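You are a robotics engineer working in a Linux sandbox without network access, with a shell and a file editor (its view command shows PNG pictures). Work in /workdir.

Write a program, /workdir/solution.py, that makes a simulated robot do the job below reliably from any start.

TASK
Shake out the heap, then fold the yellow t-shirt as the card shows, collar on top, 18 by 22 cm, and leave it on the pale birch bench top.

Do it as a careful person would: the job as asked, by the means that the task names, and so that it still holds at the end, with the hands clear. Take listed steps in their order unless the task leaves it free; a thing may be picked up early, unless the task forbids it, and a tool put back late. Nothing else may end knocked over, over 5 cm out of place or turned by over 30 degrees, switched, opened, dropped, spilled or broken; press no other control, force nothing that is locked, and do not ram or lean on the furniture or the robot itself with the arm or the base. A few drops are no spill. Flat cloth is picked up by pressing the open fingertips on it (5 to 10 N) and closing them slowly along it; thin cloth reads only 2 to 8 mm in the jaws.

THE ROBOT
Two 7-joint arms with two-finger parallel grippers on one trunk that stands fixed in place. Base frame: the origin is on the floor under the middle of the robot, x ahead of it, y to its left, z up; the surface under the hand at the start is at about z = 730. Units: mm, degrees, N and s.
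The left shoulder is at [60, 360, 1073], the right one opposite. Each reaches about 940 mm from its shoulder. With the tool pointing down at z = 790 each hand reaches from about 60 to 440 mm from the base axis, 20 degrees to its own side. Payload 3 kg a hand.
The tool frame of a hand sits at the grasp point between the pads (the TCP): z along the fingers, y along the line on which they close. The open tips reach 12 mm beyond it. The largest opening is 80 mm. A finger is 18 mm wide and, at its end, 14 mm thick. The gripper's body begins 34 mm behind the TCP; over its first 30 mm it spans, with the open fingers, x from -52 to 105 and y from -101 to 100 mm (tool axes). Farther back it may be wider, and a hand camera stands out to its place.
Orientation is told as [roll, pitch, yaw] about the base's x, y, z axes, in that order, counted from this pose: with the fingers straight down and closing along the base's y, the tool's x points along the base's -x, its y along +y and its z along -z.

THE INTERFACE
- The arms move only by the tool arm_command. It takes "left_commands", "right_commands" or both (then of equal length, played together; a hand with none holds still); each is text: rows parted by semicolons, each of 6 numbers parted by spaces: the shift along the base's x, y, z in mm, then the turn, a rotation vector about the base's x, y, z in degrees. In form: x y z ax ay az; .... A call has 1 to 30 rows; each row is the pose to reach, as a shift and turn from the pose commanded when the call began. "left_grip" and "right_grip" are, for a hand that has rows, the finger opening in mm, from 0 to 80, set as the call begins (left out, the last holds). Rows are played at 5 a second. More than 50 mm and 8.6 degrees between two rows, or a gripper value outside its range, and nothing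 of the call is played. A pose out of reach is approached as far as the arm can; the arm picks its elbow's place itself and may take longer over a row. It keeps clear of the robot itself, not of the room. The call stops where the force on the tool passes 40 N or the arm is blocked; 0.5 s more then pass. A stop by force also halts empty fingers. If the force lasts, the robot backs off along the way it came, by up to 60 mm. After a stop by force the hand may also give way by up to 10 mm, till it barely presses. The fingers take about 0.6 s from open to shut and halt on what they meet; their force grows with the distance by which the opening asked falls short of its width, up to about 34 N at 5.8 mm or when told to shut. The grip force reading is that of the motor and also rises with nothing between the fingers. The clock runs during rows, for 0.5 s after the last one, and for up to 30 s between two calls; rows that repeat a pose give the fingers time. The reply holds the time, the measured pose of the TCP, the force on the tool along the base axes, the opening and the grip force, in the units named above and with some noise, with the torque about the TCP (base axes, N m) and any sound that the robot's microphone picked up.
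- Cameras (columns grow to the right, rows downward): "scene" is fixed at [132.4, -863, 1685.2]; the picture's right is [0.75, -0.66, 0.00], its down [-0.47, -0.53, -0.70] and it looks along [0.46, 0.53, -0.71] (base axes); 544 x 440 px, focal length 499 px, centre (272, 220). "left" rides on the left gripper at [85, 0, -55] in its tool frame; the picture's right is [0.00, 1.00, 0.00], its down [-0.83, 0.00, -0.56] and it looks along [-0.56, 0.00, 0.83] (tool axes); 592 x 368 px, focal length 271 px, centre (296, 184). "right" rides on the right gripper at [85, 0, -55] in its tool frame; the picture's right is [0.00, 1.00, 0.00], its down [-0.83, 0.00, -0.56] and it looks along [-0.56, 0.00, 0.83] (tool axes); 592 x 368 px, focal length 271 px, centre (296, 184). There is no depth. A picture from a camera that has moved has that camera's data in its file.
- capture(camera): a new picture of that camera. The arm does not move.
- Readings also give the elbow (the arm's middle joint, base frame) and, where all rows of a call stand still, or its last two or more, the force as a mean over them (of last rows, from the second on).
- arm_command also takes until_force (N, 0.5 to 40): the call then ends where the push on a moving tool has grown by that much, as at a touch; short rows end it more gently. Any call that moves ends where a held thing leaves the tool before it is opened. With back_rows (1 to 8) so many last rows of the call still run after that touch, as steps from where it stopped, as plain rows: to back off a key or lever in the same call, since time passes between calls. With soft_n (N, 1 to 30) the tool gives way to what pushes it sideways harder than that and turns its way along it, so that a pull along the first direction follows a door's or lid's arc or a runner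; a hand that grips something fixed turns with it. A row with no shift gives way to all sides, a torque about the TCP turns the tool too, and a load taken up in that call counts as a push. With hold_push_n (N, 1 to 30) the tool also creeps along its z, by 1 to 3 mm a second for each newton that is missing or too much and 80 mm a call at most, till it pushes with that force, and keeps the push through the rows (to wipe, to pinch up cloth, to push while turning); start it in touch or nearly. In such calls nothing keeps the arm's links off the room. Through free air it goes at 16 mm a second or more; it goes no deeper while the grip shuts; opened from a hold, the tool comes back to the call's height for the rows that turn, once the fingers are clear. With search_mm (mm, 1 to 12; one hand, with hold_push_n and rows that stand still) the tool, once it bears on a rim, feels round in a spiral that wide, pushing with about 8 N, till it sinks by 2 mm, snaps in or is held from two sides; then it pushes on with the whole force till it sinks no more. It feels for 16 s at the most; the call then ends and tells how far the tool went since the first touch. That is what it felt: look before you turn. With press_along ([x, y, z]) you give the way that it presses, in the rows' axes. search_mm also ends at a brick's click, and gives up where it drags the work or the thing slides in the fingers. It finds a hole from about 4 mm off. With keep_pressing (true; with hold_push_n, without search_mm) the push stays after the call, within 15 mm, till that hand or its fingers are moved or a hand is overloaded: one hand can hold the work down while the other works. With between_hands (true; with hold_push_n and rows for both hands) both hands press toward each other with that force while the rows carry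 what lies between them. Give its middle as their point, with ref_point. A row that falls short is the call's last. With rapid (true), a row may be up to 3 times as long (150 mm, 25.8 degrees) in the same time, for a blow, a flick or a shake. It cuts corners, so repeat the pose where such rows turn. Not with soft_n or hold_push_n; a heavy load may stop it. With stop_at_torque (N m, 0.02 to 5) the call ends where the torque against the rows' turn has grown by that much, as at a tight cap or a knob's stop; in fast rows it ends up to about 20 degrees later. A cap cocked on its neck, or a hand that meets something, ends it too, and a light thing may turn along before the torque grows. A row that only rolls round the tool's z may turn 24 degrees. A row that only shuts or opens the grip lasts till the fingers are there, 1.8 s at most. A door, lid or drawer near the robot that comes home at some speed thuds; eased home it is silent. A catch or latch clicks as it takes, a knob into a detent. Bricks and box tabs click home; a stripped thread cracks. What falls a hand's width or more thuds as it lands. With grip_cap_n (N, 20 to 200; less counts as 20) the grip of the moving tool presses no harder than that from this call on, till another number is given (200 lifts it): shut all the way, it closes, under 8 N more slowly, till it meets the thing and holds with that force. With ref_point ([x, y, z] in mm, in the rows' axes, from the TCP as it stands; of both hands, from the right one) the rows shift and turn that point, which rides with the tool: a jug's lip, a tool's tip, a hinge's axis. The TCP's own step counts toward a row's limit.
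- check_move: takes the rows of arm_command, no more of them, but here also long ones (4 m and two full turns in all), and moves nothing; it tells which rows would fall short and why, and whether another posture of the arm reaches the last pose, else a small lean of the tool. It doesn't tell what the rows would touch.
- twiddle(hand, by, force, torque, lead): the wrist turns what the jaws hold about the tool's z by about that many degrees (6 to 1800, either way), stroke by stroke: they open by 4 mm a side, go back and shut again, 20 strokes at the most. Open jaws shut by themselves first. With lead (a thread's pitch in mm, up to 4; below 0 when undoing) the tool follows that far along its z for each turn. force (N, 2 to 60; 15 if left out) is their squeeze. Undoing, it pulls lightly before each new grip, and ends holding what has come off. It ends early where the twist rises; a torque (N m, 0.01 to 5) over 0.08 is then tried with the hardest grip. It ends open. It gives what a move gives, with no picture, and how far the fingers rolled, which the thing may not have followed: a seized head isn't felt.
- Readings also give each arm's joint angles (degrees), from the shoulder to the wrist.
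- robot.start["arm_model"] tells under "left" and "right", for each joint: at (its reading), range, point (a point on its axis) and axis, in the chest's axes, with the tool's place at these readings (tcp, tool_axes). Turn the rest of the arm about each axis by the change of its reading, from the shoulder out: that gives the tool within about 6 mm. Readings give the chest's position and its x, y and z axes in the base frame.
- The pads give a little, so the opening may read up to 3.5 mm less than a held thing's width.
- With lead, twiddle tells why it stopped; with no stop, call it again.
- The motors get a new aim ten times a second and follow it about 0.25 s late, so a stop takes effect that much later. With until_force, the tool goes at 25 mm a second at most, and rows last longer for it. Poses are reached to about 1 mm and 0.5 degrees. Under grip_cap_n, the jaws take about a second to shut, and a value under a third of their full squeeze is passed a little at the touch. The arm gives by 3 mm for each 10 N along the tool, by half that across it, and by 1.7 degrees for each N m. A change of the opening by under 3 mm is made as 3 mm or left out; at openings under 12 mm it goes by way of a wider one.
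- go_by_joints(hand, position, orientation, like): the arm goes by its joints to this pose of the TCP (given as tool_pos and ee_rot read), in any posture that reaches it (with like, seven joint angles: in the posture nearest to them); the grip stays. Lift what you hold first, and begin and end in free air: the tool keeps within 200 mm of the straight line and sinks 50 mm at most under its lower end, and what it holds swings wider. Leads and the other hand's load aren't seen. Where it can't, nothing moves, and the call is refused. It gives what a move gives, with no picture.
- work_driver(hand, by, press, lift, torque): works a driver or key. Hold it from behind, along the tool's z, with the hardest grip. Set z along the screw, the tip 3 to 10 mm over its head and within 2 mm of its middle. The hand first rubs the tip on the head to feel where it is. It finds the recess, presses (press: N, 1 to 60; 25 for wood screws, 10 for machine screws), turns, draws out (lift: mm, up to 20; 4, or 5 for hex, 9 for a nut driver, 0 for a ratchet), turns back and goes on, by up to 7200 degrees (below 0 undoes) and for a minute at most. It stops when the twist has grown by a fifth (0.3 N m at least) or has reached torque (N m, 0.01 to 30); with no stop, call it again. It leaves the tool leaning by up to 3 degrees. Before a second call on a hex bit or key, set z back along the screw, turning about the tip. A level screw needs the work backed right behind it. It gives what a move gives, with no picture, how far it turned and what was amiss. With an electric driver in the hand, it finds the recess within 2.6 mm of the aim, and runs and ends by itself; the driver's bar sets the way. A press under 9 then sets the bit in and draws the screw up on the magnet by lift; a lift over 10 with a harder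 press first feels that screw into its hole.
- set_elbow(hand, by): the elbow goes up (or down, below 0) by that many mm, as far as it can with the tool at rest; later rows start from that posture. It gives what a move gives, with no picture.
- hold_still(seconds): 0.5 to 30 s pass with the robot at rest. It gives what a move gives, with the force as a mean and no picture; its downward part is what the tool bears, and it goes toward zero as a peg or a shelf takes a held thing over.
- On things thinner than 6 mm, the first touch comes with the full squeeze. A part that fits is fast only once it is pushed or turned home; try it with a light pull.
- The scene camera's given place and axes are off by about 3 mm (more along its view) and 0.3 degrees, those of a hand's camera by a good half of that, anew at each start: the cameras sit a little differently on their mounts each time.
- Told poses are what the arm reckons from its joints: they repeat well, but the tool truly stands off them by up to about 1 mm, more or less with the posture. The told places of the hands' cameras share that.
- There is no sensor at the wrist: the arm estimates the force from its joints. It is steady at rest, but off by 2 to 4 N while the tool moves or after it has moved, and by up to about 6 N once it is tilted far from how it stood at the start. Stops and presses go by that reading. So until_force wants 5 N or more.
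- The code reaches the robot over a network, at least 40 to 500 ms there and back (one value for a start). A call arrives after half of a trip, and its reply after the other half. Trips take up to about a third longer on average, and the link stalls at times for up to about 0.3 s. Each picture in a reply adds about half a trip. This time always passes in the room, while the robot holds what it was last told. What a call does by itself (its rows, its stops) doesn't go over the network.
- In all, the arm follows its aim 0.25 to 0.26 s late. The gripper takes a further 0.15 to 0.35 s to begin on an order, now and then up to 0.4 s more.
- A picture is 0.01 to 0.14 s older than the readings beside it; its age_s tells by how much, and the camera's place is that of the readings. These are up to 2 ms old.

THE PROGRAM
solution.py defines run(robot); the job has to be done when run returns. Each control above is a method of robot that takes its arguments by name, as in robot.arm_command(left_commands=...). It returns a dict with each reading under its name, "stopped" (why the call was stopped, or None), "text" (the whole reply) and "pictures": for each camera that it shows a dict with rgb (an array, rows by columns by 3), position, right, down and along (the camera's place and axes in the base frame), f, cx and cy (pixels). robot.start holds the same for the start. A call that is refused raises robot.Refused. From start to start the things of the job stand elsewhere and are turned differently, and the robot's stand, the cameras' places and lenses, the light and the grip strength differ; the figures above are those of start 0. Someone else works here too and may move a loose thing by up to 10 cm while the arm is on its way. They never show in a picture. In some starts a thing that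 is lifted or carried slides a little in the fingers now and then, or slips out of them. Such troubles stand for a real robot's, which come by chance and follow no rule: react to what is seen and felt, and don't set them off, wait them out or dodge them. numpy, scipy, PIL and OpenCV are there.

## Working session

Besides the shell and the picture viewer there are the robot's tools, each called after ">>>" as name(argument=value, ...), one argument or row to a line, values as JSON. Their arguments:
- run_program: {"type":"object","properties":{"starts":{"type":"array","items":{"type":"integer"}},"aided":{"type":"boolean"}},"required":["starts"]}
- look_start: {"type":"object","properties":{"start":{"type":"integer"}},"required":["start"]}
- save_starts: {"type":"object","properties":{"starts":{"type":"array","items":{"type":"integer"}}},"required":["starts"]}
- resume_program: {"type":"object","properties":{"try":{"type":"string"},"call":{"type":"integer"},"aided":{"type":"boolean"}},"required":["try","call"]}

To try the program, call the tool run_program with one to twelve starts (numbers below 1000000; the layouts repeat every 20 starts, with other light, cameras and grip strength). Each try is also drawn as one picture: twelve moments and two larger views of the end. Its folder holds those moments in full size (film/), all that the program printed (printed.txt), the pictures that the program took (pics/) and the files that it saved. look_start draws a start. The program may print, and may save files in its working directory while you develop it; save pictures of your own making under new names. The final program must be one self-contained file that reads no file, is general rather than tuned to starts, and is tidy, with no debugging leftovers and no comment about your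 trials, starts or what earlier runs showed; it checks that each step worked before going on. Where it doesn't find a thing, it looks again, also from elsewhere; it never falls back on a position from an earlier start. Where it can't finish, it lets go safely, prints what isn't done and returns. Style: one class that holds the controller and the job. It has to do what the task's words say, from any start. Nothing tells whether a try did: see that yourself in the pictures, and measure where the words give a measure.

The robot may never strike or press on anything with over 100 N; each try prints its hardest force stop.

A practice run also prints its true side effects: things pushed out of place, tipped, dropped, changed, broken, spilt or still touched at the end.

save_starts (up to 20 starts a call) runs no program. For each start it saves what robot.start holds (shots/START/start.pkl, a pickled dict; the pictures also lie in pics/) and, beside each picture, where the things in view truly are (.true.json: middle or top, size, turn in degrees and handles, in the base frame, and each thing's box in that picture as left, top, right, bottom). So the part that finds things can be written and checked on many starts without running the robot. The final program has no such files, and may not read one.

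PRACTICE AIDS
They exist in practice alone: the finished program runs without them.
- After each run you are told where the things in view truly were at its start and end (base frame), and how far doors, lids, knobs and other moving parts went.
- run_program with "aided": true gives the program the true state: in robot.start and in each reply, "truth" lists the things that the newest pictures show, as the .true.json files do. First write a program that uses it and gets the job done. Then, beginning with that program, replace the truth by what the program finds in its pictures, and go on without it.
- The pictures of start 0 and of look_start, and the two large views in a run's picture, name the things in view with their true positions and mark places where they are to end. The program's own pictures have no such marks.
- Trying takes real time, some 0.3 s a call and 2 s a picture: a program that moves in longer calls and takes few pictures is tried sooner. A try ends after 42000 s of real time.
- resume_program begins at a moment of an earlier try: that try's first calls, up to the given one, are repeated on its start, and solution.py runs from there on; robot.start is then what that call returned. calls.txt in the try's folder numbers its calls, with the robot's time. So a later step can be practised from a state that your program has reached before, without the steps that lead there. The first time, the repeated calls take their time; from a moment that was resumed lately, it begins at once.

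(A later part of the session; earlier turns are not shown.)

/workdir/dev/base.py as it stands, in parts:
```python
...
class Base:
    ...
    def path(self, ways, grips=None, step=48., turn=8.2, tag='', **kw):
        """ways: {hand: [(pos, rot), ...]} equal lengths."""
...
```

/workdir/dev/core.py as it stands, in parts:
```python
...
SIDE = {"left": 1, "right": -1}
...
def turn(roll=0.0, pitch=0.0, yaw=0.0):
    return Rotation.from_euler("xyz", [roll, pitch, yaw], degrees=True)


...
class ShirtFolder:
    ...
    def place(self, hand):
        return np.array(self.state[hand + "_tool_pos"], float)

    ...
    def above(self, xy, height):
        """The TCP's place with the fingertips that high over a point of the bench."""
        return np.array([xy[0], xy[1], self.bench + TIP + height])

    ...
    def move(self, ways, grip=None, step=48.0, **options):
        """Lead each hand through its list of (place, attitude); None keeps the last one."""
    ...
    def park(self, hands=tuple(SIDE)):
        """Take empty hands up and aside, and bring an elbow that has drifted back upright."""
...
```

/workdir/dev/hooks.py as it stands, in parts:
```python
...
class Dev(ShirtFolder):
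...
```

```bash
cd /workdir; cat dev/hooks.py; echo ------; cat dev/fold1.py; echo ------; cat dev/e1.py; echo -----; cat dev/tail.py dev/mk.sh; echo ----; cat dev/mock.py; echo ----; cat dev/mont.py dev/sum.py; ls runs/009_start0
```

```text
import os, time, pickle
START = int(os.getcwd().split('start')[-1].split('_')[0]) if 'start' in os.getcwd() else 0
def px(p): return tuple(int(round(v)) for v in ((MAP_CORNER - np.array(p[:2])) / MAP_STEP)[::-1])

class Count:
    def __init__(self, robot, dev): self.r = robot; self.d = dev; self.start = robot.start; self.Refused = robot.Refused
    def __getattr__(self, name):
        def f(**k):
            self.d.n += 1
            r = getattr(self.r, name)(**k); self.d.truth(r)
            if name == 'go_by_joints': self.d.say(f"[{self.d.n} t={r['t']}] joints", k['hand'], r[k['hand'] + '_joint angles'], r['stopped'])
            return r
        return f

class Dev(ShirtFolder):
    def __init__(self, robot):
        robot = Count(robot, self)
        super().__init__(robot)
        self.t0 = time.time(); self.n = 0; self.f = open('log.txt', 'w'); self.tr = None; self.im = None
        if 'left_tool_pos' not in self.state:
            self.state = robot.hold_still(seconds=0.5)
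    def say(self, *a): print(*a, file=self.f, flush=True)
    def truth(self, s):
        for t in s.get('truth') or []:
            if 'shirt' in t['name']: self.tr = t
    def command(self, **a):
        import inspect
        goal = {h: self.place(h) + [float(v) for v in a[h + '_commands'].split(';')[-1].split()[:3]] for h in SIDE if h + '_commands' in a}
        super().command(**a)
        s = self.state; self.truth(s)
        tag = '<'.join([f.function for f in inspect.stack()[1:6] if f.function not in ('move', 'both', 'command', 'run', '_run', '<module>')][:2])
        self.say(f"[{self.n} {time.time()-self.t0:.0f}s t={s['t']}] {tag} {'STOP' if s.get('stopped') else ''}", *[
            f"| {h[0]} {np.round(s[h+'_tool_pos']).astype(int).tolist()} {np.round(s[h+'_ee_rot']).astype(int).tolist()} F{s[h+'_wrist_force'][2]} w{s[h+'_width']} e{np.round(s[h+'_elbow']).astype(int).tolist()} j3={s[h+'_joint angles'][2]:.0f} j7={s[h+'_joint angles'][6]:.0f}".replace(', ', ',')
            + (f" SHORT{np.linalg.norm(g - self.place(h)):.0f}" if np.linalg.norm(g - self.place(h)) > 8 and 'hold_push_n' not in a else '') for h, g in goal.items()])
        extra = [l for l in s['text'].split('\n') if not l.startswith(('t:', 'left_', 'right_', 'chest')) and 'joints allow' not in l]
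        if extra: self.say('     NOTE', extra)
    def photograph(self, hand):
        p = super().photograph(hand)
        return p
    def segment(self, image, valid, *a, **k):
        v = super().segment(image, valid, *a, **k)
        self.im = np.uint8(np.clip(image, 0, 255))[..., ::-1].copy(); self.name = f'o{self.n:03d}.png'
        cv2.imwrite(f'raw{self.n:03d}.png', np.maximum(self.im, 1) * valid[..., None])
        if self.tr:
            for c, col in zip(self.tr['own_corners'] + [self.tr['neck']], [(0, 0, 255)] * 2 + [(255, 0, 0)] * 2 + [(255, 0, 255)]):
                cv2.circle(self.im, px(c), 2, col, -1)
            self.say(f'  LOOK {self.n} top', self.tr['top_z'], 'open', self.tr['lies_open'], np.array(self.tr['own_corners']).astype(int).tolist(), self.tr['neck'])
        cv2.imwrite(self.name, self.im)
        return v
    def fit(self, view, *a, **k):
        F = super().fit(view, *a, **k)
        self.say(f'  FIT {self.n}', round(F.misfit, 3), round(F.flat_misfit, 3), 'motif', len(view.motif))
        for p in F.parts: cv2.polylines(self.im, [np.int32([px(q) for q in p])], True, (0, 0, 255))
        cv2.imwrite(self.name, self.im)
        return F
    def pinch(self, spots, opening=44, **k):
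        if self.im is not None:
            for p, r in spots.values():
                d = r.apply([0, 1, 0])[:2] * opening / 2
                cv2.line(self.im, px(p - d), px(p + d), (0, 130, 0), 1)
            cv2.imwrite(self.name, self.im)
        return super().pinch(spots, opening, **k)
------

class Exp(Dev):
    def swing(self, arcs, rise=0.8, low=8, n=14):
        """arcs: {hand: (from xy, to xy, first attitude, last attitude)}; the points are those of the fingertips."""
        ways = {}
        for h, (a, b, r0, r1) in arcs.items():
            spin = (r1 * r0.inv()).as_rotvec(); R = np.linalg.norm(b - a) / 2
            ways[h] = []
            for k in np.linspace(0, 1, n + 1)[1:]:
                r = Rotation.from_rotvec(spin * k) * r0
                ways[h].append((self.above(a + (b - a) * (1 - np.cos(np.pi * k)) / 2, rise * R * np.sin(np.pi * k) + low * k), r))
        self.move(ways)
        self.check_hold(arcs)
    def tilt(self, fr, axis, deg): return Rotation.from_rotvec(np.radians(deg) * np.append(axis, 0))
    def fold_side(self, fr, view, s, mode, line=92):
        own = 'left' if s > 0 else 'right'; oth = OTHER[own]
        n = normal(fr.along); yaw = heading(fr.along)
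        corner = self.tip_near(view, fr.at(s * HEM[0], 0), s * n - fr.along)
        cuff = self.tip_near(view, fr.at(s * CUFF_TOP[0], CUFF_TOP[1]), s * n)
        a = {oth: corner - s * n * mode['inset'] + fr.along * mode['up'], own: self.inside_tip(view, cuff, 18)}
        mirror = lambda p: p - 2 * n * ((p - fr.at(s * line, 0)) @ n)
        base = {h: turn(yaw=yaw - SIDE[h] * mode['yaw'][h == own]) for h in SIDE}
        t0 = {h: self.tilt(fr, fr.along, -s * mode['tilt'][0]) * base[h] for h in SIDE}
        t1 = {h: self.tilt(fr, fr.along, s * mode['tilt'][1]) * base[h] for h in SIDE}
        self.pinch({h: (a[h], t0[h]) for h in SIDE}, mode['w'])
        self.swing({h: (a[h], mirror(a[h]), t0[h], t1[h]) for h in SIDE})
        self.move({h: [(None, None)] * 4 + [(self.place(h) + [0, -s * dy, dz], None) for dy, dz in ((10, 5), (25, 15), (40, 50), (40, 95))] for h in SIDE}, grip=50)
    def fold_across(self, fr, v0, v1, tilt=(0, 0), w=44, u=76, rise=0.8, low=12):
        yaw = heading(fr.along); n = normal(fr.along); d = np.sign(v1 - v0)
        base = {h: self.tilt(fr, fr.along, -s * 0) * turn(yaw=yaw - s * 90) for h, s in SIDE.items()}
        self.pinch({h: (fr.at(s * u, v0), base[h]) for h, s in SIDE.items()}, w, thick=5)
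        self.swing({h: (fr.at(s * u, v0), fr.at(s * u, v1), base[h], self.tilt(fr, n, d * tilt[1]) * base[h]) for h, s in SIDE.items()}, rise, low, 18)
        self.move({h: [(None, None)] * 4 + [(self.place(h) + [d * dx, 0, dz], None) for dx, dz in ((10, 5), (25, 15), (35, 50), (35, 95))] for h in SIDE}, grip=36)

MODES = [dict(yaw=(90, 90), tilt=(0, 0), inset=10, up=16, w=40),
         dict(yaw=(90, 90), tilt=(15, 22), inset=8, up=16, w=40),
         dict(yaw=(0, 0), tilt=(0, 0), inset=10, up=14, w=36),
         dict(yaw=(0, 90), tilt=(0, 20), inset=8, up=14, w=28)]

def job(b, mode):
    view = b.spread()
    fr = b.measure(view)
    b.fold_side(fr, view, 1, mode)
    view = b.survey()
    b.fold_side(fr, view, -1, mode)
    view = b.survey()
    fr = b.measure(view, (20, 380)); L = fr.v.max()
    b.say('  STRIP', np.median(fr.sides, 0), L)
    b.fold_across(fr, 14, L - 36, tilt=(0, 15), w=40)
    view = b.survey()
    fr = b.measure(view, (20, 180)); L = fr.v.max()
    b.say('  PACK', np.median(fr.sides, 0), L)
    b.fold_across(fr, L - 50, -(L - 50), tilt=(0, 25), w=60)
    view = b.survey()
    fr = b.measure(view, (40, 200)); L = fr.v.max()
    b.say('  PACK', np.median(fr.sides, 0), L)
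------

def edge_along(view, p, d):
    """last cloth point from p along d"""
    q = view.points - p
    m = abs(q @ normal(d)) < 4
    return p + d * (q[m] @ d).max()

def shoulder_relay(b, view, u=140, w=30, stretch=6):
    fr = b.measure(view, (60, 220))
    spots = {}
    for h, s in SIDE.items():
        out = unit(fr.along + 0.45 * s * normal(fr.along))
        e = edge_along(view, fr.at(s * (u - 35), 310), out)
        spots[h] = (e - 14 * out, b.closing_along(h, out))
        spots[h] = (spots[h][0], turn(yaw=heading(out) - 90 * s))
    b.pinch(spots, w)
    half = np.linalg.norm(spots['left'][0] - spots['right'][0]) / 2
    R = {h: turn(yaw=-66 * s) for h, s in SIDE.items()}
    W = lambda pts, **k: b.move({h: [(b.above((x, s * (half + e)), z), R[h]) for x, z, e in pts] for h, s in SIDE.items()}, **k)
    W([(620, 150, 0), (480, 360, 3), (330, 500, stretch)], step=90)
    b.shake(SIDE)
    b.robot.capture(camera='scene')
    W([(270, 430, stretch), (290, 390, stretch), (480, 200, stretch), (650, 35, stretch), (675, 8, 2), (682, 4, 0)], step=35)
    b.let_go(SIDE, 50)

def run(robot):
    b = Exp(robot)
    view = b.survey()
    shoulder_relay(b, view)
    view = b.survey()
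    b.fit(view)
-----

_run = run
def run(robot):
    import traceback
    try: _run(robot)
    except Exception as e:
        open('err.txt', 'w').write(traceback.format_exc()); print('ERR', repr(e)[:200])
#!/bin/bash
cd /workdir; cat dev/core.py dev/hooks.py "$@" dev/tail.py > solution.py; python3 -m py_compile solution.py
----
import sys, os, runpy, numpy as np, inspect
from scipy.spatial.transform import Rotation as R
SIDE={'left':1,'right':-1}
U=lambda v:v/np.linalg.norm(v)
def skel(h,p,r):
    S=np.array([60,360*SIDE[h],1073.]); z=r.apply([0,0,-1.]); top=p-207*z; f=top-S
    for _ in range(25):
        W=top-88*U(f-z*(f@z)); d=W-S; D=np.linalg.norm(d); e=d/D; up=U(np.array([0,0,1.])-e*e[2])
        a=(326.6**2-392.8**2+D*D)/(2*D); E=S+a*e+np.sqrt(max(326.6**2-a*a,0))*up
        g=U(W-E); n=U(up-g*(up@g)); f=0.5*U(f)+0.5*(g*np.cos(.2116)-n*np.sin(.2116))
    K=W-384*U(f)
    seg=lambda a,b,rad:[(*(a+(b-a)*k),rad) for k in np.linspace(0,1,12)]
    y=r.apply([0,1.,0]); x=r.apply([-1.,0,0])
    pts=seg(S,E,65)+seg(E,K,65)+seg(K,W,65)+seg(W,top,50)+seg(top-30*z,p-100*z,48)+seg(p-70*z+75*y,p-70*z-75*y,30)+seg(p-60*z,p-55*z+85*x,22)+seg(p-40*z,p,14)
    return np.array(pts),E,D
def clear(P):
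    a,b=[skel(h,*P[h])[0] for h in SIDE]
    d=np.linalg.norm(a[:,None,:3]-b[None,:,:3],axis=2)-a[:,None,3]-b[None,:,3]
    i,j=np.unravel_index(d.argmin(),d.shape); N='upper elbow fore wrist flange hand cam finger'.split()
    return round(d.min()),N[i//12],N[j//12]
class Robot:
    class Refused(Exception): pass
    def __init__(s):
        s.P={'left':(np.array([553,367,1000.]),R.identity()),'right':(np.array([547,-102,1067.]),R.identity())}; s.w={'left':80,'right':80}; s.t=0; s.F=0; s.n=0; s.start=s.st()
    def st(s):
        d=dict(t=round(s.t,1),stopped=None,text='',pictures={})
        for h,(p,r) in s.P.items():
            d.update({h+'_tool_pos':p.tolist(),h+'_ee_rot':r.as_euler('xyz',degrees=True).tolist(),h+'_width':s.w[h],h+'_wrist_force':[0,0,s.F],h+'_joint angles':[0]*7,h+'_elbow':skel(h,p,r)[1].tolist()})
        return d
    def hold_still(s,seconds): s.n+=1; return s.st()
    def arm_command(s,**a):
        s.n+=1
        rows={h:np.array([[float(v) for v in r.split()] for r in a[h+'_commands'].split(';')]) for h in SIDE if h+'_commands' in a}
        P0=dict(s.P); worst=(999,); far=0
        for h in rows:
            q=np.vstack([np.zeros(6),rows[h]]); k=3 if a.get('rapid') else 1
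            rr=R.from_rotvec(q[:,3:],degrees=True)
            assert len(q)<=31 and np.linalg.norm(np.diff(q[:,:3],axis=0),axis=1).max()<=50*k and np.degrees((rr[1:]*rr[:-1].inv()).magnitude()).max()<=8.6*k
        for i in range(len(rows[h])):
            for h in rows: s.P[h]=(P0[h][0]+rows[h][i,:3],R.from_rotvec(rows[h][i,3:],degrees=True)*P0[h][1]); far=max(far,skel(h,*s.P[h])[2])
            worst=min(worst,clear(s.P)+(i,[s.P[h][0].astype(int).tolist() for h in SIDE])); s.t+=.2
        s.t+=.8; s.F=a.get('hold_push_n',0)
        for h in rows:
            if h+'_grip' in a: s.w[h]=max(a[h+'_grip'],4)
        if worst[0]<int(os.environ.get('C',70)) or far>708: print(s.n,[f.function for f in inspect.stack()[1:8] if f.function not in ('f','command','move','both')][:2],worst,'reach',round(far))
        return s.st()
    def capture(s,camera):
        s.n+=1
        p,r=s.P.get(camera,s.P['left'])
        return dict(pictures={camera:dict(rgb=np.full((368,592,3),(130,125,110),'u1'),position=p+r.apply([-85,0,55]),right=r.apply([0,1.,0]),down=r.apply([.826,0,.564]),along=r.apply([.564,0,-.826]),f=271.3,cx=296,cy=184)})
if __name__=='__main__':
    d='/workdir/tmp/mock_start'+sys.argv[1]; os.makedirs(d,exist_ok=True); os.chdir(d)
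    r=Robot(); runpy.run_path('/workdir/solution.py')['_run'](r); print('t',r.t)
----
#!/usr/bin/env python3
"""mont.py cols width glob... -> tmp/a.png"""
import sys, glob, cv2, numpy as np, re
cols, w = int(sys.argv[1]), int(sys.argv[2])
key=lambda s:[int(t) if t.isdigit() else t for t in re.split(r'(\d+)',s)]
args=sys.argv[3:]; crop=None
if args[0].startswith('crop='): crop=[int(v) for v in args[0][5:].split(',')]; args=args[1:]
fs = [f for g in args for f in sorted(glob.glob(g),key=key)]
ims = []
for f in fs:
    im = cv2.imread(f)
    if crop: im=im[crop[1]:crop[3],crop[0]:crop[2]]
    im = cv2.resize(im, (w, int(im.shape[0] * w / im.shape[1])), interpolation=cv2.INTER_AREA if w<im.shape[1] else cv2.INTER_CUBIC)
    g=np.percentile(im,97); im=np.clip(im*(215/max(g,60)),0,255).astype('u1')
    cv2.putText(im, f.replace('runs/', '').replace('.png', '').replace('pics/', '').replace('start',''), (3, 12), 0, .42, (255, 0, 0), 1)
    ims.append(im)
H = max(i.shape[0] for i in ims)
ims = [np.pad(i, ((0, H - i.shape[0]), (0, 0), (0, 0))) for i in ims]
while len(ims) % cols: ims.append(ims[0] * 0)
cv2.imwrite('/workdir/tmp/a.png', np.vstack([np.hstack(ims[i:i + cols]) for i in range(0, len(ims), cols)]))
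#!/usr/bin/env python3
import sys,glob,re,os
key=lambda s:[int(t) if t.isdigit() else t for t in re.split(r'(\d+)',s)]
pat=sys.argv[2] if len(sys.argv)>2 else None
for d in sorted(glob.glob(f'/workdir/runs/{sys.argv[1]}*'),key=key):
    t=open(d+'/log.txt').read(); L=t.split('\n')
    ey=[int(m) for m in re.findall(r'\| l [^|]*? e\[-?\d+,(-?\d+)',t)]
    ids=lambda w:[l.split()[0][1:] for l in L if l.startswith('[') and w in l][:6]
    print('==',os.path.basename(d),'ey',max(ey+[0]),re.findall(r'^\[.*?\]',t,re.M)[-1],'short',*ids('SHORT'),'stop',*ids('STOP'))
    if pat:
        for l in [l for l in L if re.search(pat,l)][:int(os.environ.get('N',12))]: print(re.sub(r' e\[[^|]*','',l)[:int(os.environ.get('W',140))])
calls.txt
film
film.png
log.txt
o003.png
o016.png
pics
printed.txt
raw003.png
raw016.png
solution.py
```

```bash
cd /workdir; ls runs/009_start0/film runs/009_start0/pics; cat runs/009_start0/calls.txt | tail -20; python3 dev/mont.py 2 600 crop=130,0,600,390 runs/009_start0/o003.png runs/009_start0/o016.png
```

```text
runs/009_start0/film:
00_0s.png
01_12s.png
02_25s.png
03_38s.png
04_50s.png
05_63s.png
06_76s.png
07_89s.png
08_103s.png
09_117s.png
10_125s.png
11_141s.png

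runs/009_start0/pics:
069_right.json
069_right.png
079_scene.json
079_scene.png
085_right.json
085_right.png
46 104.6 s arm_command
47 104.8 s capture
48 106.9 s arm_command
49 107.8 s arm_command
50 110.4 s arm_command
51 110.7 s capture
52 112.9 s arm_command
53 115.5 s arm_command
54 116.7 s arm_command
55 118.2 s arm_command
56 119.6 s arm_command
57 122.1 s arm_command
58 124.7 s arm_command
59 125.0 s capture
60 131.2 s arm_command
61 134.3 s arm_command
62 136.3 s arm_command
63 138.8 s arm_command
64 139.1 s capture
65 141.1 s arm_command
```

View /workdir/tmp/a.png

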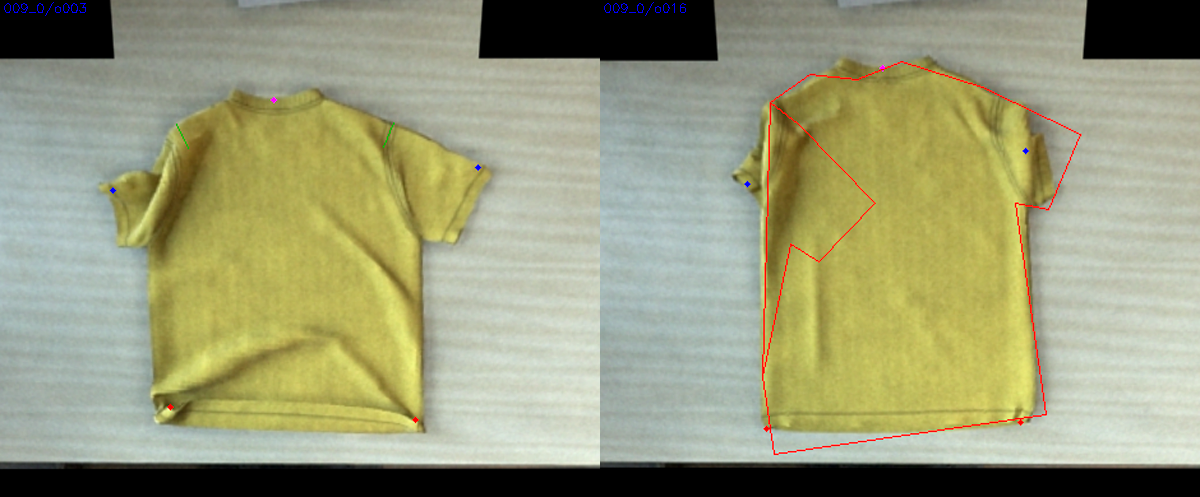

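View /workdir/runs/009_start0/film.png

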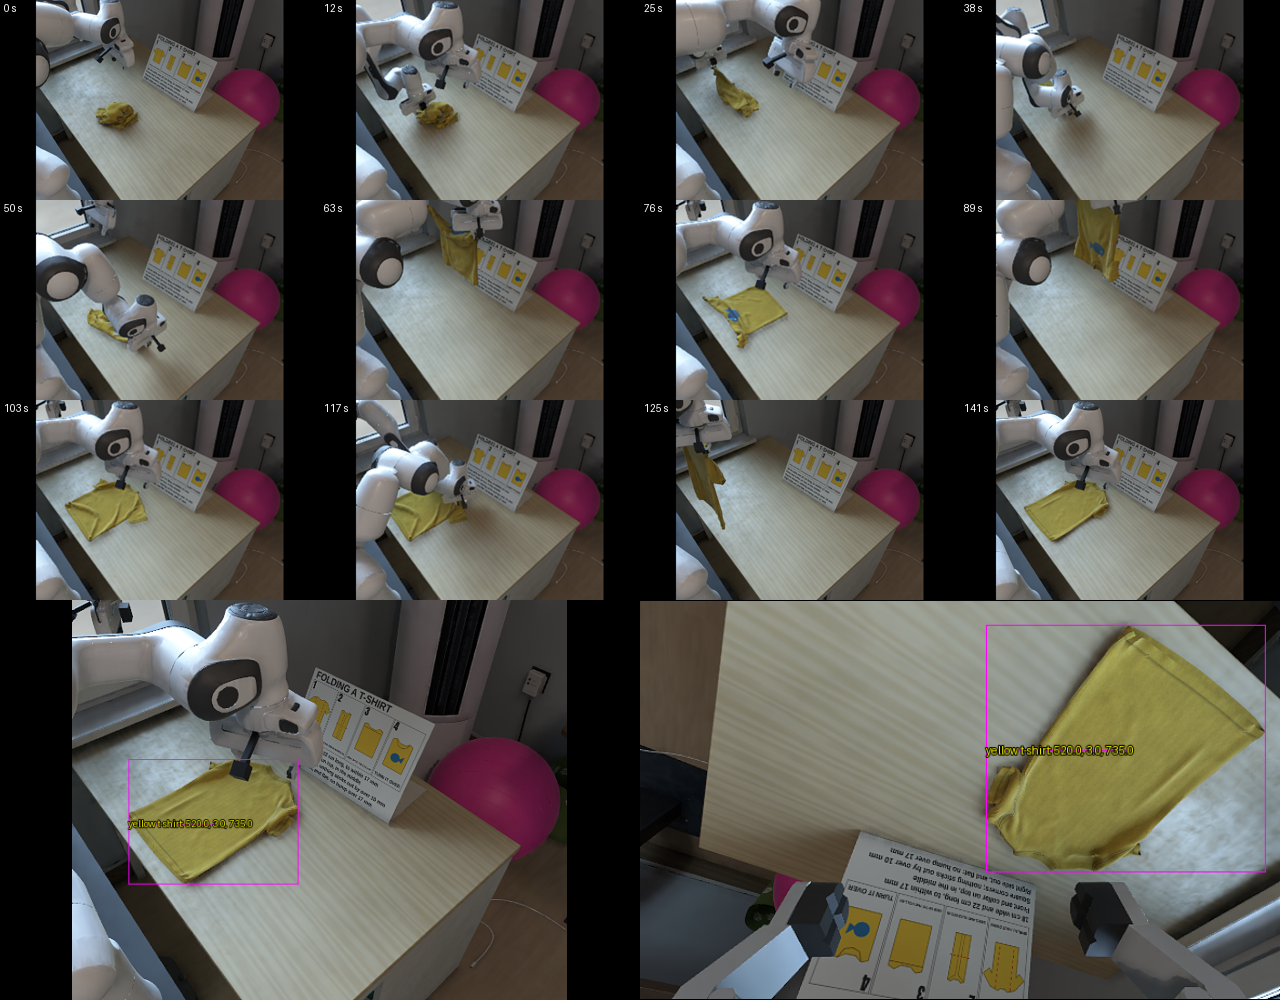

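```bash
cd /workdir; for d in runs/008_start*; do grep FIT $d/log.txt | python3 -c "
import sys
print('$d'[5:],' | '.join(' '.join(l.split()[1:4]) for l in sys.stdin))"; done
F=$(for d in runs/008_start*; do grep FIT $d/log.txt | python3 -c "
import sys
for l in sys.stdin:
    w=l.split()
    if float(w[2])<0.3: print('$d/o%03d.png'%int(w[1]))"; done); echo $F | wc -w; python3 dev/mont.py 6 260 crop=130,0,600,390 $F
```

```text
008_start0 4 1.64 4.2 | 35 0.111 0.502 | 48 0.123 0.171 | 62 0.798 2.229 | 96 0.097 0.66 | 111 0.06 0.4 | 126 0.173 0.295 | 141 1.0 1.0 | 172 0.211 0.92 | 187 0.067 0.432 | 202 0.175 0.339 | 216 0.125 0.197
008_start1 4 1.672 4.302 | 35 0.116 0.763 | 50 0.1 0.481 | 65 1.046 3.016
008_start2 4 1.665 4.267 | 35 0.541 1.211 | 69 0.754 1.283 | 103 0.095 0.708 | 117 0.109 0.405 | 132 1.0 1.0 | 164 0.081 0.635 | 178 0.043 0.379 | 193 1.0 1.0 | 224 0.512 1.02 | 259 0.435 0.885 | 292 0.559 1.25
008_start3 5 1.565 4.148 | 36 0.578 1.099 | 68 0.38 1.039 | 101 0.163 0.81 | 114 0.076 0.479 | 129 1.142 3.264 | 161 0.13 0.702 | 174 0.049 0.375 | 189 0.166 0.281 | 204 1.0 1.0 | 236 0.063 0.332 | 251 0.168 0.268
008_start5 5 1.655 4.263 | 36 0.077 0.579 | 51 0.066 0.485 | 66 1.0 1.0 | 100 0.414 0.896 | 133 0.622 1.206 | 166 0.791 1.0 | 197 0.089 0.58 | 212 0.051 0.399 | 227 0.182 0.297 | 242 1.0 1.0
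008_start6 5 1.624 4.232 | 36 0.25 0.817 | 50 0.081 0.477 | 65 0.191 0.339 | 79 0.139 0.192 | 93 0.715 2.388 | 126 0.089 0.479 | 140 0.165 0.268 | 156 0.949 1.0 | 189 0.165 0.854 | 204 0.056 0.401 | 219 0.993 1.0
008_start7 4 1.651 4.278 | 36 0.181 0.853 | 50 0.095 0.444 | 65 0.167 0.305 | 80 1.0 1.0 | 114 0.075 0.665 | 128 0.065 0.498 | 143 1.0 1.0 | 176 0.378 1.043 | 210 0.072 0.643 | 225 0.058 0.387 | 240 1.121 3.183
008_start8 4 1.618 4.201 | 35 0.077 0.423 | 50 0.078 0.494 | 65 0.178 0.307 | 79 0.151 0.21 | 97 1.0 1.0 | 131 0.074 0.458 | 146 0.052 0.371 | 160 0.184 0.386 | 173 0.164 0.27 | 186 0.05 0.398 | 200 1.103 3.173
51Traceback (most recent call last):
  File "/workdir/dev/mont.py", line 17, in <module>
    H = max(i.shape[0] for i in ims)
ValueError: max() iterable argument is empty
```

View /workdir/tmp/a.png

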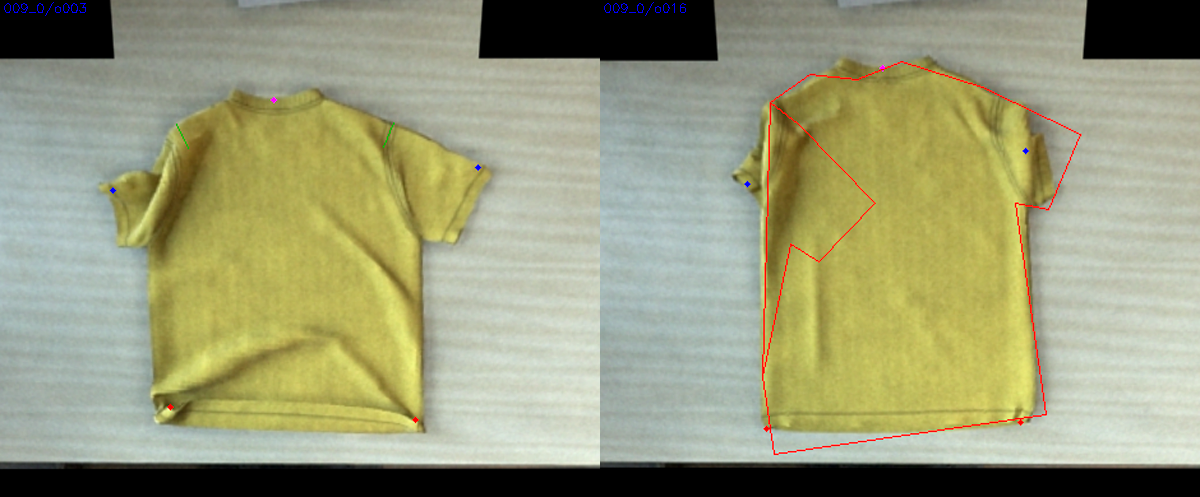

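```bash
cd /workdir; ls runs/008_start0 runs/008_start0/pics | head -70 | tr '\n' ' '
```

```text
runs/008_start0: calls.txt err.txt film film.png log.txt o003.png o013.png o023.png o034.png o047.png o061.png o071.png o082.png o095.png o110.png o125.png o140.png o150.png o160.png o171.png o186.png o201.png o215.png pics printed.txt raw003.png raw013.png raw023.png raw034.png raw047.png raw061.png raw071.png raw082.png raw095.png raw110.png raw125.png raw140.png raw150.png raw160.png raw171.png raw186.png raw201.png raw215.png solution.py  runs/008_start0/pics: 000_left.json 000_left.png 000_right.json 000_right.png 000_scene.json 000_scene.png 003_right.json 003_right.png 017_right.json 017_right.png 031_left.json 031_left.png 046_right.json 046_right.png 063_right.json 063_right.png 081_right.json 081_right.png 093_right.json 093_right.png 106_left.json 106_left.png 123_right.json 
```

```bash
cd /workdir; F=$(for d in runs/008_start*; do grep FIT $d/log.txt | python3 -c "
import sys,os
for l in sys.stdin:
    w=l.split()
    if float(w[2])<0.3 and float(w[3])<0.51:
        for k in (1,2):
            f='$d/raw%03d.png'%(int(w[1])-k)
            if os.path.exists(f): print(f)"; done); echo $F | wc -w; python3 dev/mont.py 7 250 crop=130,20,600,380 $F
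```

```text
37
```

View /workdir/tmp/a.png

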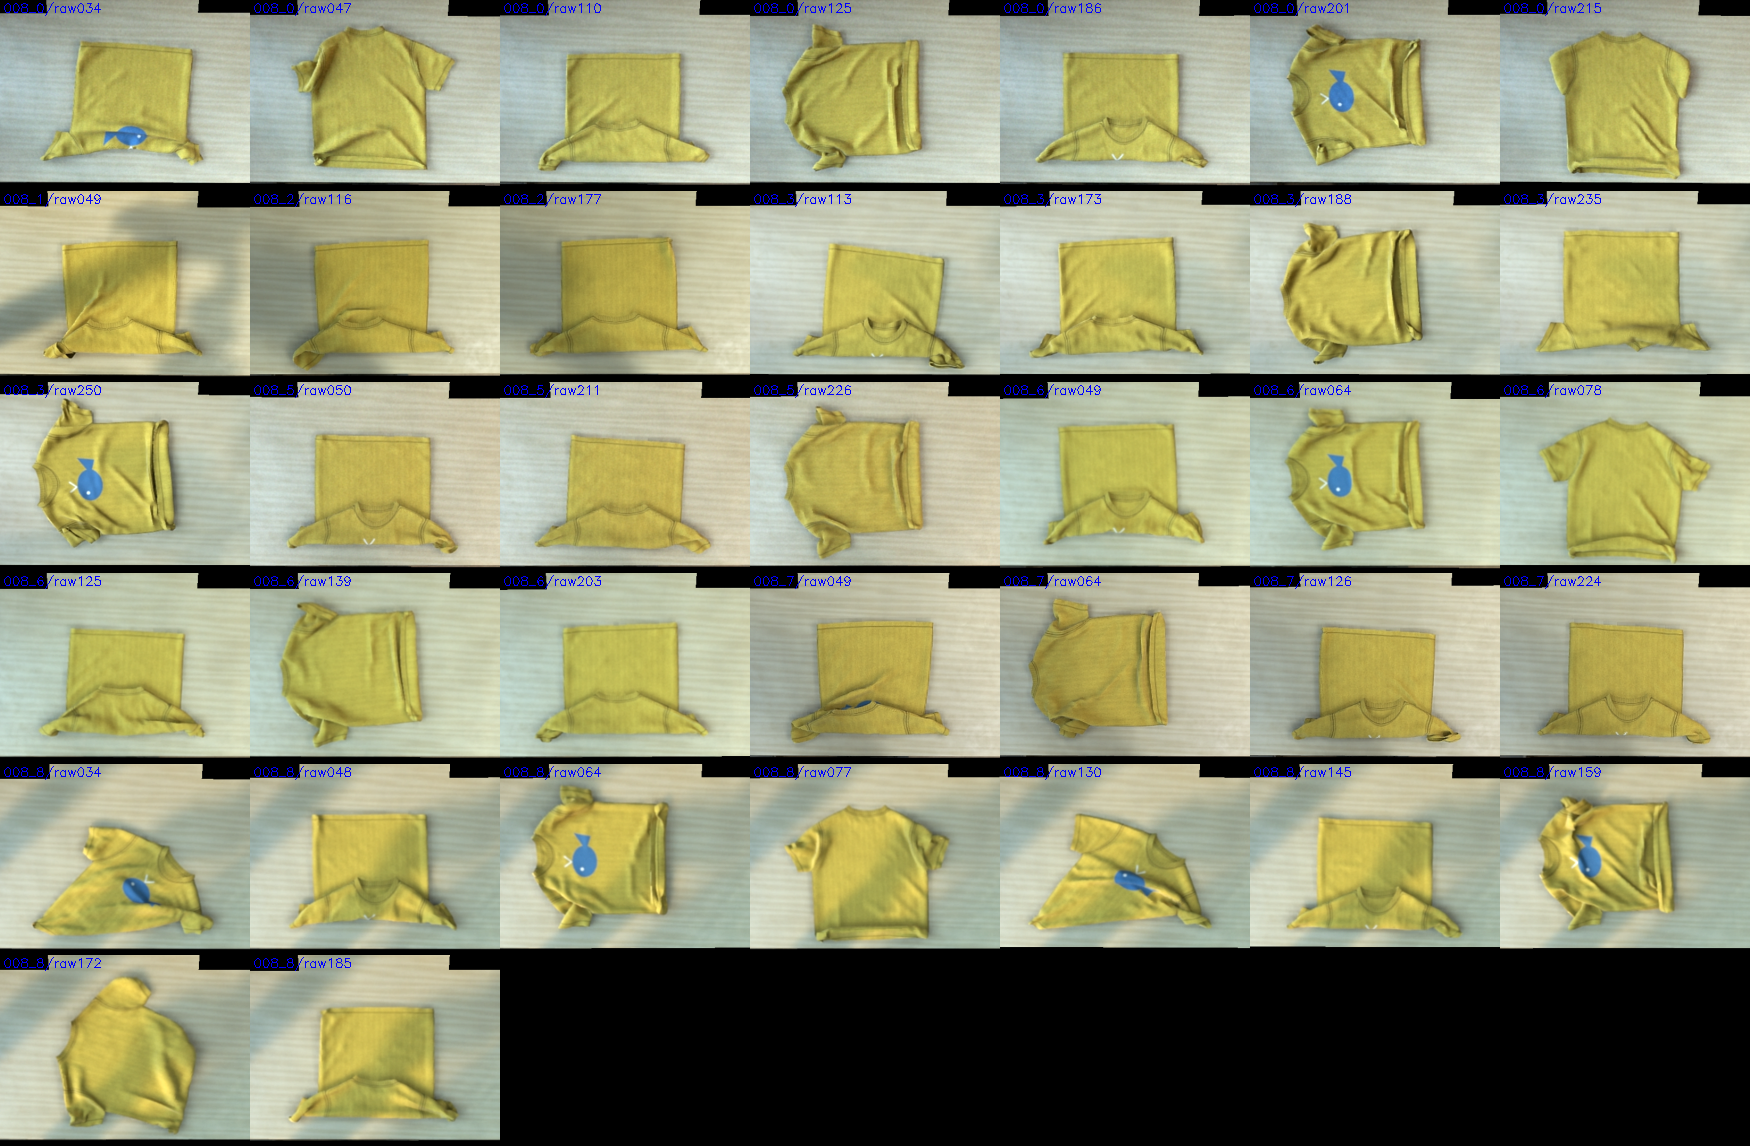

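```bash
cd /workdir
cat > dev/d2.py <<'E'

def run(robot):
    b = Dev(robot)
    b.park()
    for x, z in ((300, 30), (500, 220), (700, 30)):
        for tilt in (0, 8, 16):
            R = {h: turn(roll=-s * tilt) * turn(yaw=-90 * s) for h, s in SIDE.items()}
            P = lambda u, zz=z: {h: [(b.above((x, s * u), zz), R[h])] for h, s in SIDE.items()}
            if tilt == 0: b.move(P(130, 220), grip=40, step=100)
            b.move(P(110), grip=40, step=100)
            try: b.move(P(50), step=6)
            except Mishap as e: pass
            print(x, tilt, 'gap', round(b.place('left')[1] - b.place('right')[1]), b.state['stopped'], b.state['left_elbow'], b.state['left_wrist_force'])
            b.move(P(130), step=100)
        b.move(P(130, 220), step=100)
E
dev/mk.sh dev/d2.py
```

```text
(no output)
```

>>> run_program(
  starts=[0],
  aided=true,
)

```text
start 0: the program ran to its end; ended at 22 s after 12 calls; force stops 0; side effects: none; picture: runs/010_start0/film.png
truly, at the start (base frame, mm): pale birch bench top top [650.0, -30.0, 730.0], turned -90.0 degrees; yellow t-shirt middle [487.0, -99.0, 762.0], its own corners (two of the hem, then the upper outer ends) [[566.0, -95.0, 731.0], [494.0, -104.0, 731.0], [438.0, -1.0, 731.0], [542.0, -176.0, 731.0]], the middle of its top edge [403.0, -77.0, 735.0], 21% lying open; folding card middle [905.0, -131.0, 863.0], turned -84.0 degrees
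truly, at the end (base frame, mm): pale birch bench top top [650.0, -30.0, 730.0], turned -90.0 degrees; yellow t-shirt middle [487.0, -99.0, 762.0], its own corners (two of the hem, then the upper outer ends) [[566.0, -95.0, 731.0], [494.0, -104.0, 731.0], [438.0, -1.0, 731.0], [542.0, -176.0, 731.0]], the middle of its top edge [403.0, -77.0, 735.0], 21% lying open
300 0 gap 103 None [182.9, 237.2, 1348.9] [1.7, 5.2, -0.2]
300 8 gap 100 None [205.0, 251.0, 1344.1] [0.4, -1.1, 0.9]
300 16 gap 100 None [234.0, 268.1, 1334.0] [0.8, -0.9, -0.5]
ERR Mishap("a move was stopped: stopped in row 1 (right hand): the arm was blocked (arm near the robot's body); the commanded pose is now the measured one")
```

```bash
cd /workdir; cut -c1-260 runs/010_start0/log.txt; python3 dev/mont.py 3 500 runs/010_start0/film/0[579]* runs/010_start0/film/1*
```

```text
[1 1s t=1.3] park  | l [471,330,1142] [0,0,-30] F-1.2 w79.9 e[-7,367,1393] j3=-1 j7=-26 | r [470,-330,1142] [0,0,30] F-1.1 w79.9 e[-6,-394,1391] j3=-10 j7=-22
[2 1s t=2.9] _run_code  | l [299,130,964] [0,0,-90] F0.0 w40.1 e[-22,394,1387] j3=12 j7=-51 | r [300,-130,964] [0,1,90] F1.2 w40.1 e[-1,-415,1389] j3=1 j7=-45
[3 2s t=4.3] _run_code  | l [301,109,773] [0,0,-90] F1.4 w40.1 e[183,260,1359] j3=6 j7=-33 | r [300,-110,773] [0,0,90] F0.7 w40.1 e[172,-249,1359] j3=2 j7=-45
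[4 4s t=7.3] _run_code  | l [299,52,772] [0,0,-90] F-0.2 w40.1 e[183,237,1349] j3=7 j7=-27 | r [300,-51,772] [0,0,90] F0.6 w40.1 e[164,-222,1350] j3=-0 j7=-41
[5 4s t=8.4] _run_code  | l [300,128,774] [0,0,-90] F0.4 w40.1 e[181,266,1362] j3=3 j7=-33 | r [300,-129,774] [0,0,90] F0.1 w40.1 e[168,-253,1362] j3=-1 j7=-47
[6 5s t=9.5] _run_code  | l [299,110,773] [0,-8,-90] F0.1 w40.1 e[204,274,1353] j3=14 j7=-36 | r [300,-110,773] [0,-8,90] F1.7 w40.1 e[201,-272,1354] j3=21 j7=-51
[7 6s t=12.4] _run_code  | l [301,50,773] [0,-8,-90] F0.9 w40.1 e[205,251,1344] j3=16 j7=-32 | r [300,-50,772] [0,-8,90] F0.0 w40.1 e[197,-243,1346] j3=18 j7=-46
[8 7s t=13.4] _run_code  | l [300,130,773] [0,-8,-90] F-1.0 w40.1 e[210,290,1355] j3=17 j7=-38 | r [300,-130,773] [0,-8,90] F-0.9 w40.1 e[207,-286,1355] j3=24 j7=-52
[9 7s t=14.4] _run_code  | l [300,110,773] [0,-16,-90] F-1.2 w40.1 e[237,299,1341] j3=22 j7=-38 | r [300,-110,773] [0,-16,90] F2.2 w40.1 e[240,-305,1340] j3=32 j7=-51
[10 9s t=17.4] _run_code  | l [300,50,773] [0,-16,-90] F-0.5 w40.1 e[234,268,1334] j3=23 j7=-34 | r [300,-50,774] [0,-16,90] F0.7 w40.1 e[236,-273,1334] j3=31 j7=-48
[11 9s t=18.4] _run_code  | l [300,130,773] [0,-16,-90] F-0.8 w40.1 e[240,310,1341] j3=21 j7=-39 | r [300,-129,772] [0,-16,90] F0.0 w40.1 e[245,-322,1339] j3=32 j7=-52
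[12 11s t=21.8] _run_code STOP | l [299,127,816] [0,-16,-90] F0.9 w40.1 e[185,329,1373] j3=75 j7=-112 SHORT147 | r [298,-131,814] [0,-16,90] F0.7 w40.1 e[196,-358,1370] j3=56 j7=-39 SHORT149
     NOTE ['stops so far: 1', "stopped in row 1 (right hand): the arm was blocked (arm near the robot's body); the commanded pose is now the measured one"]
```

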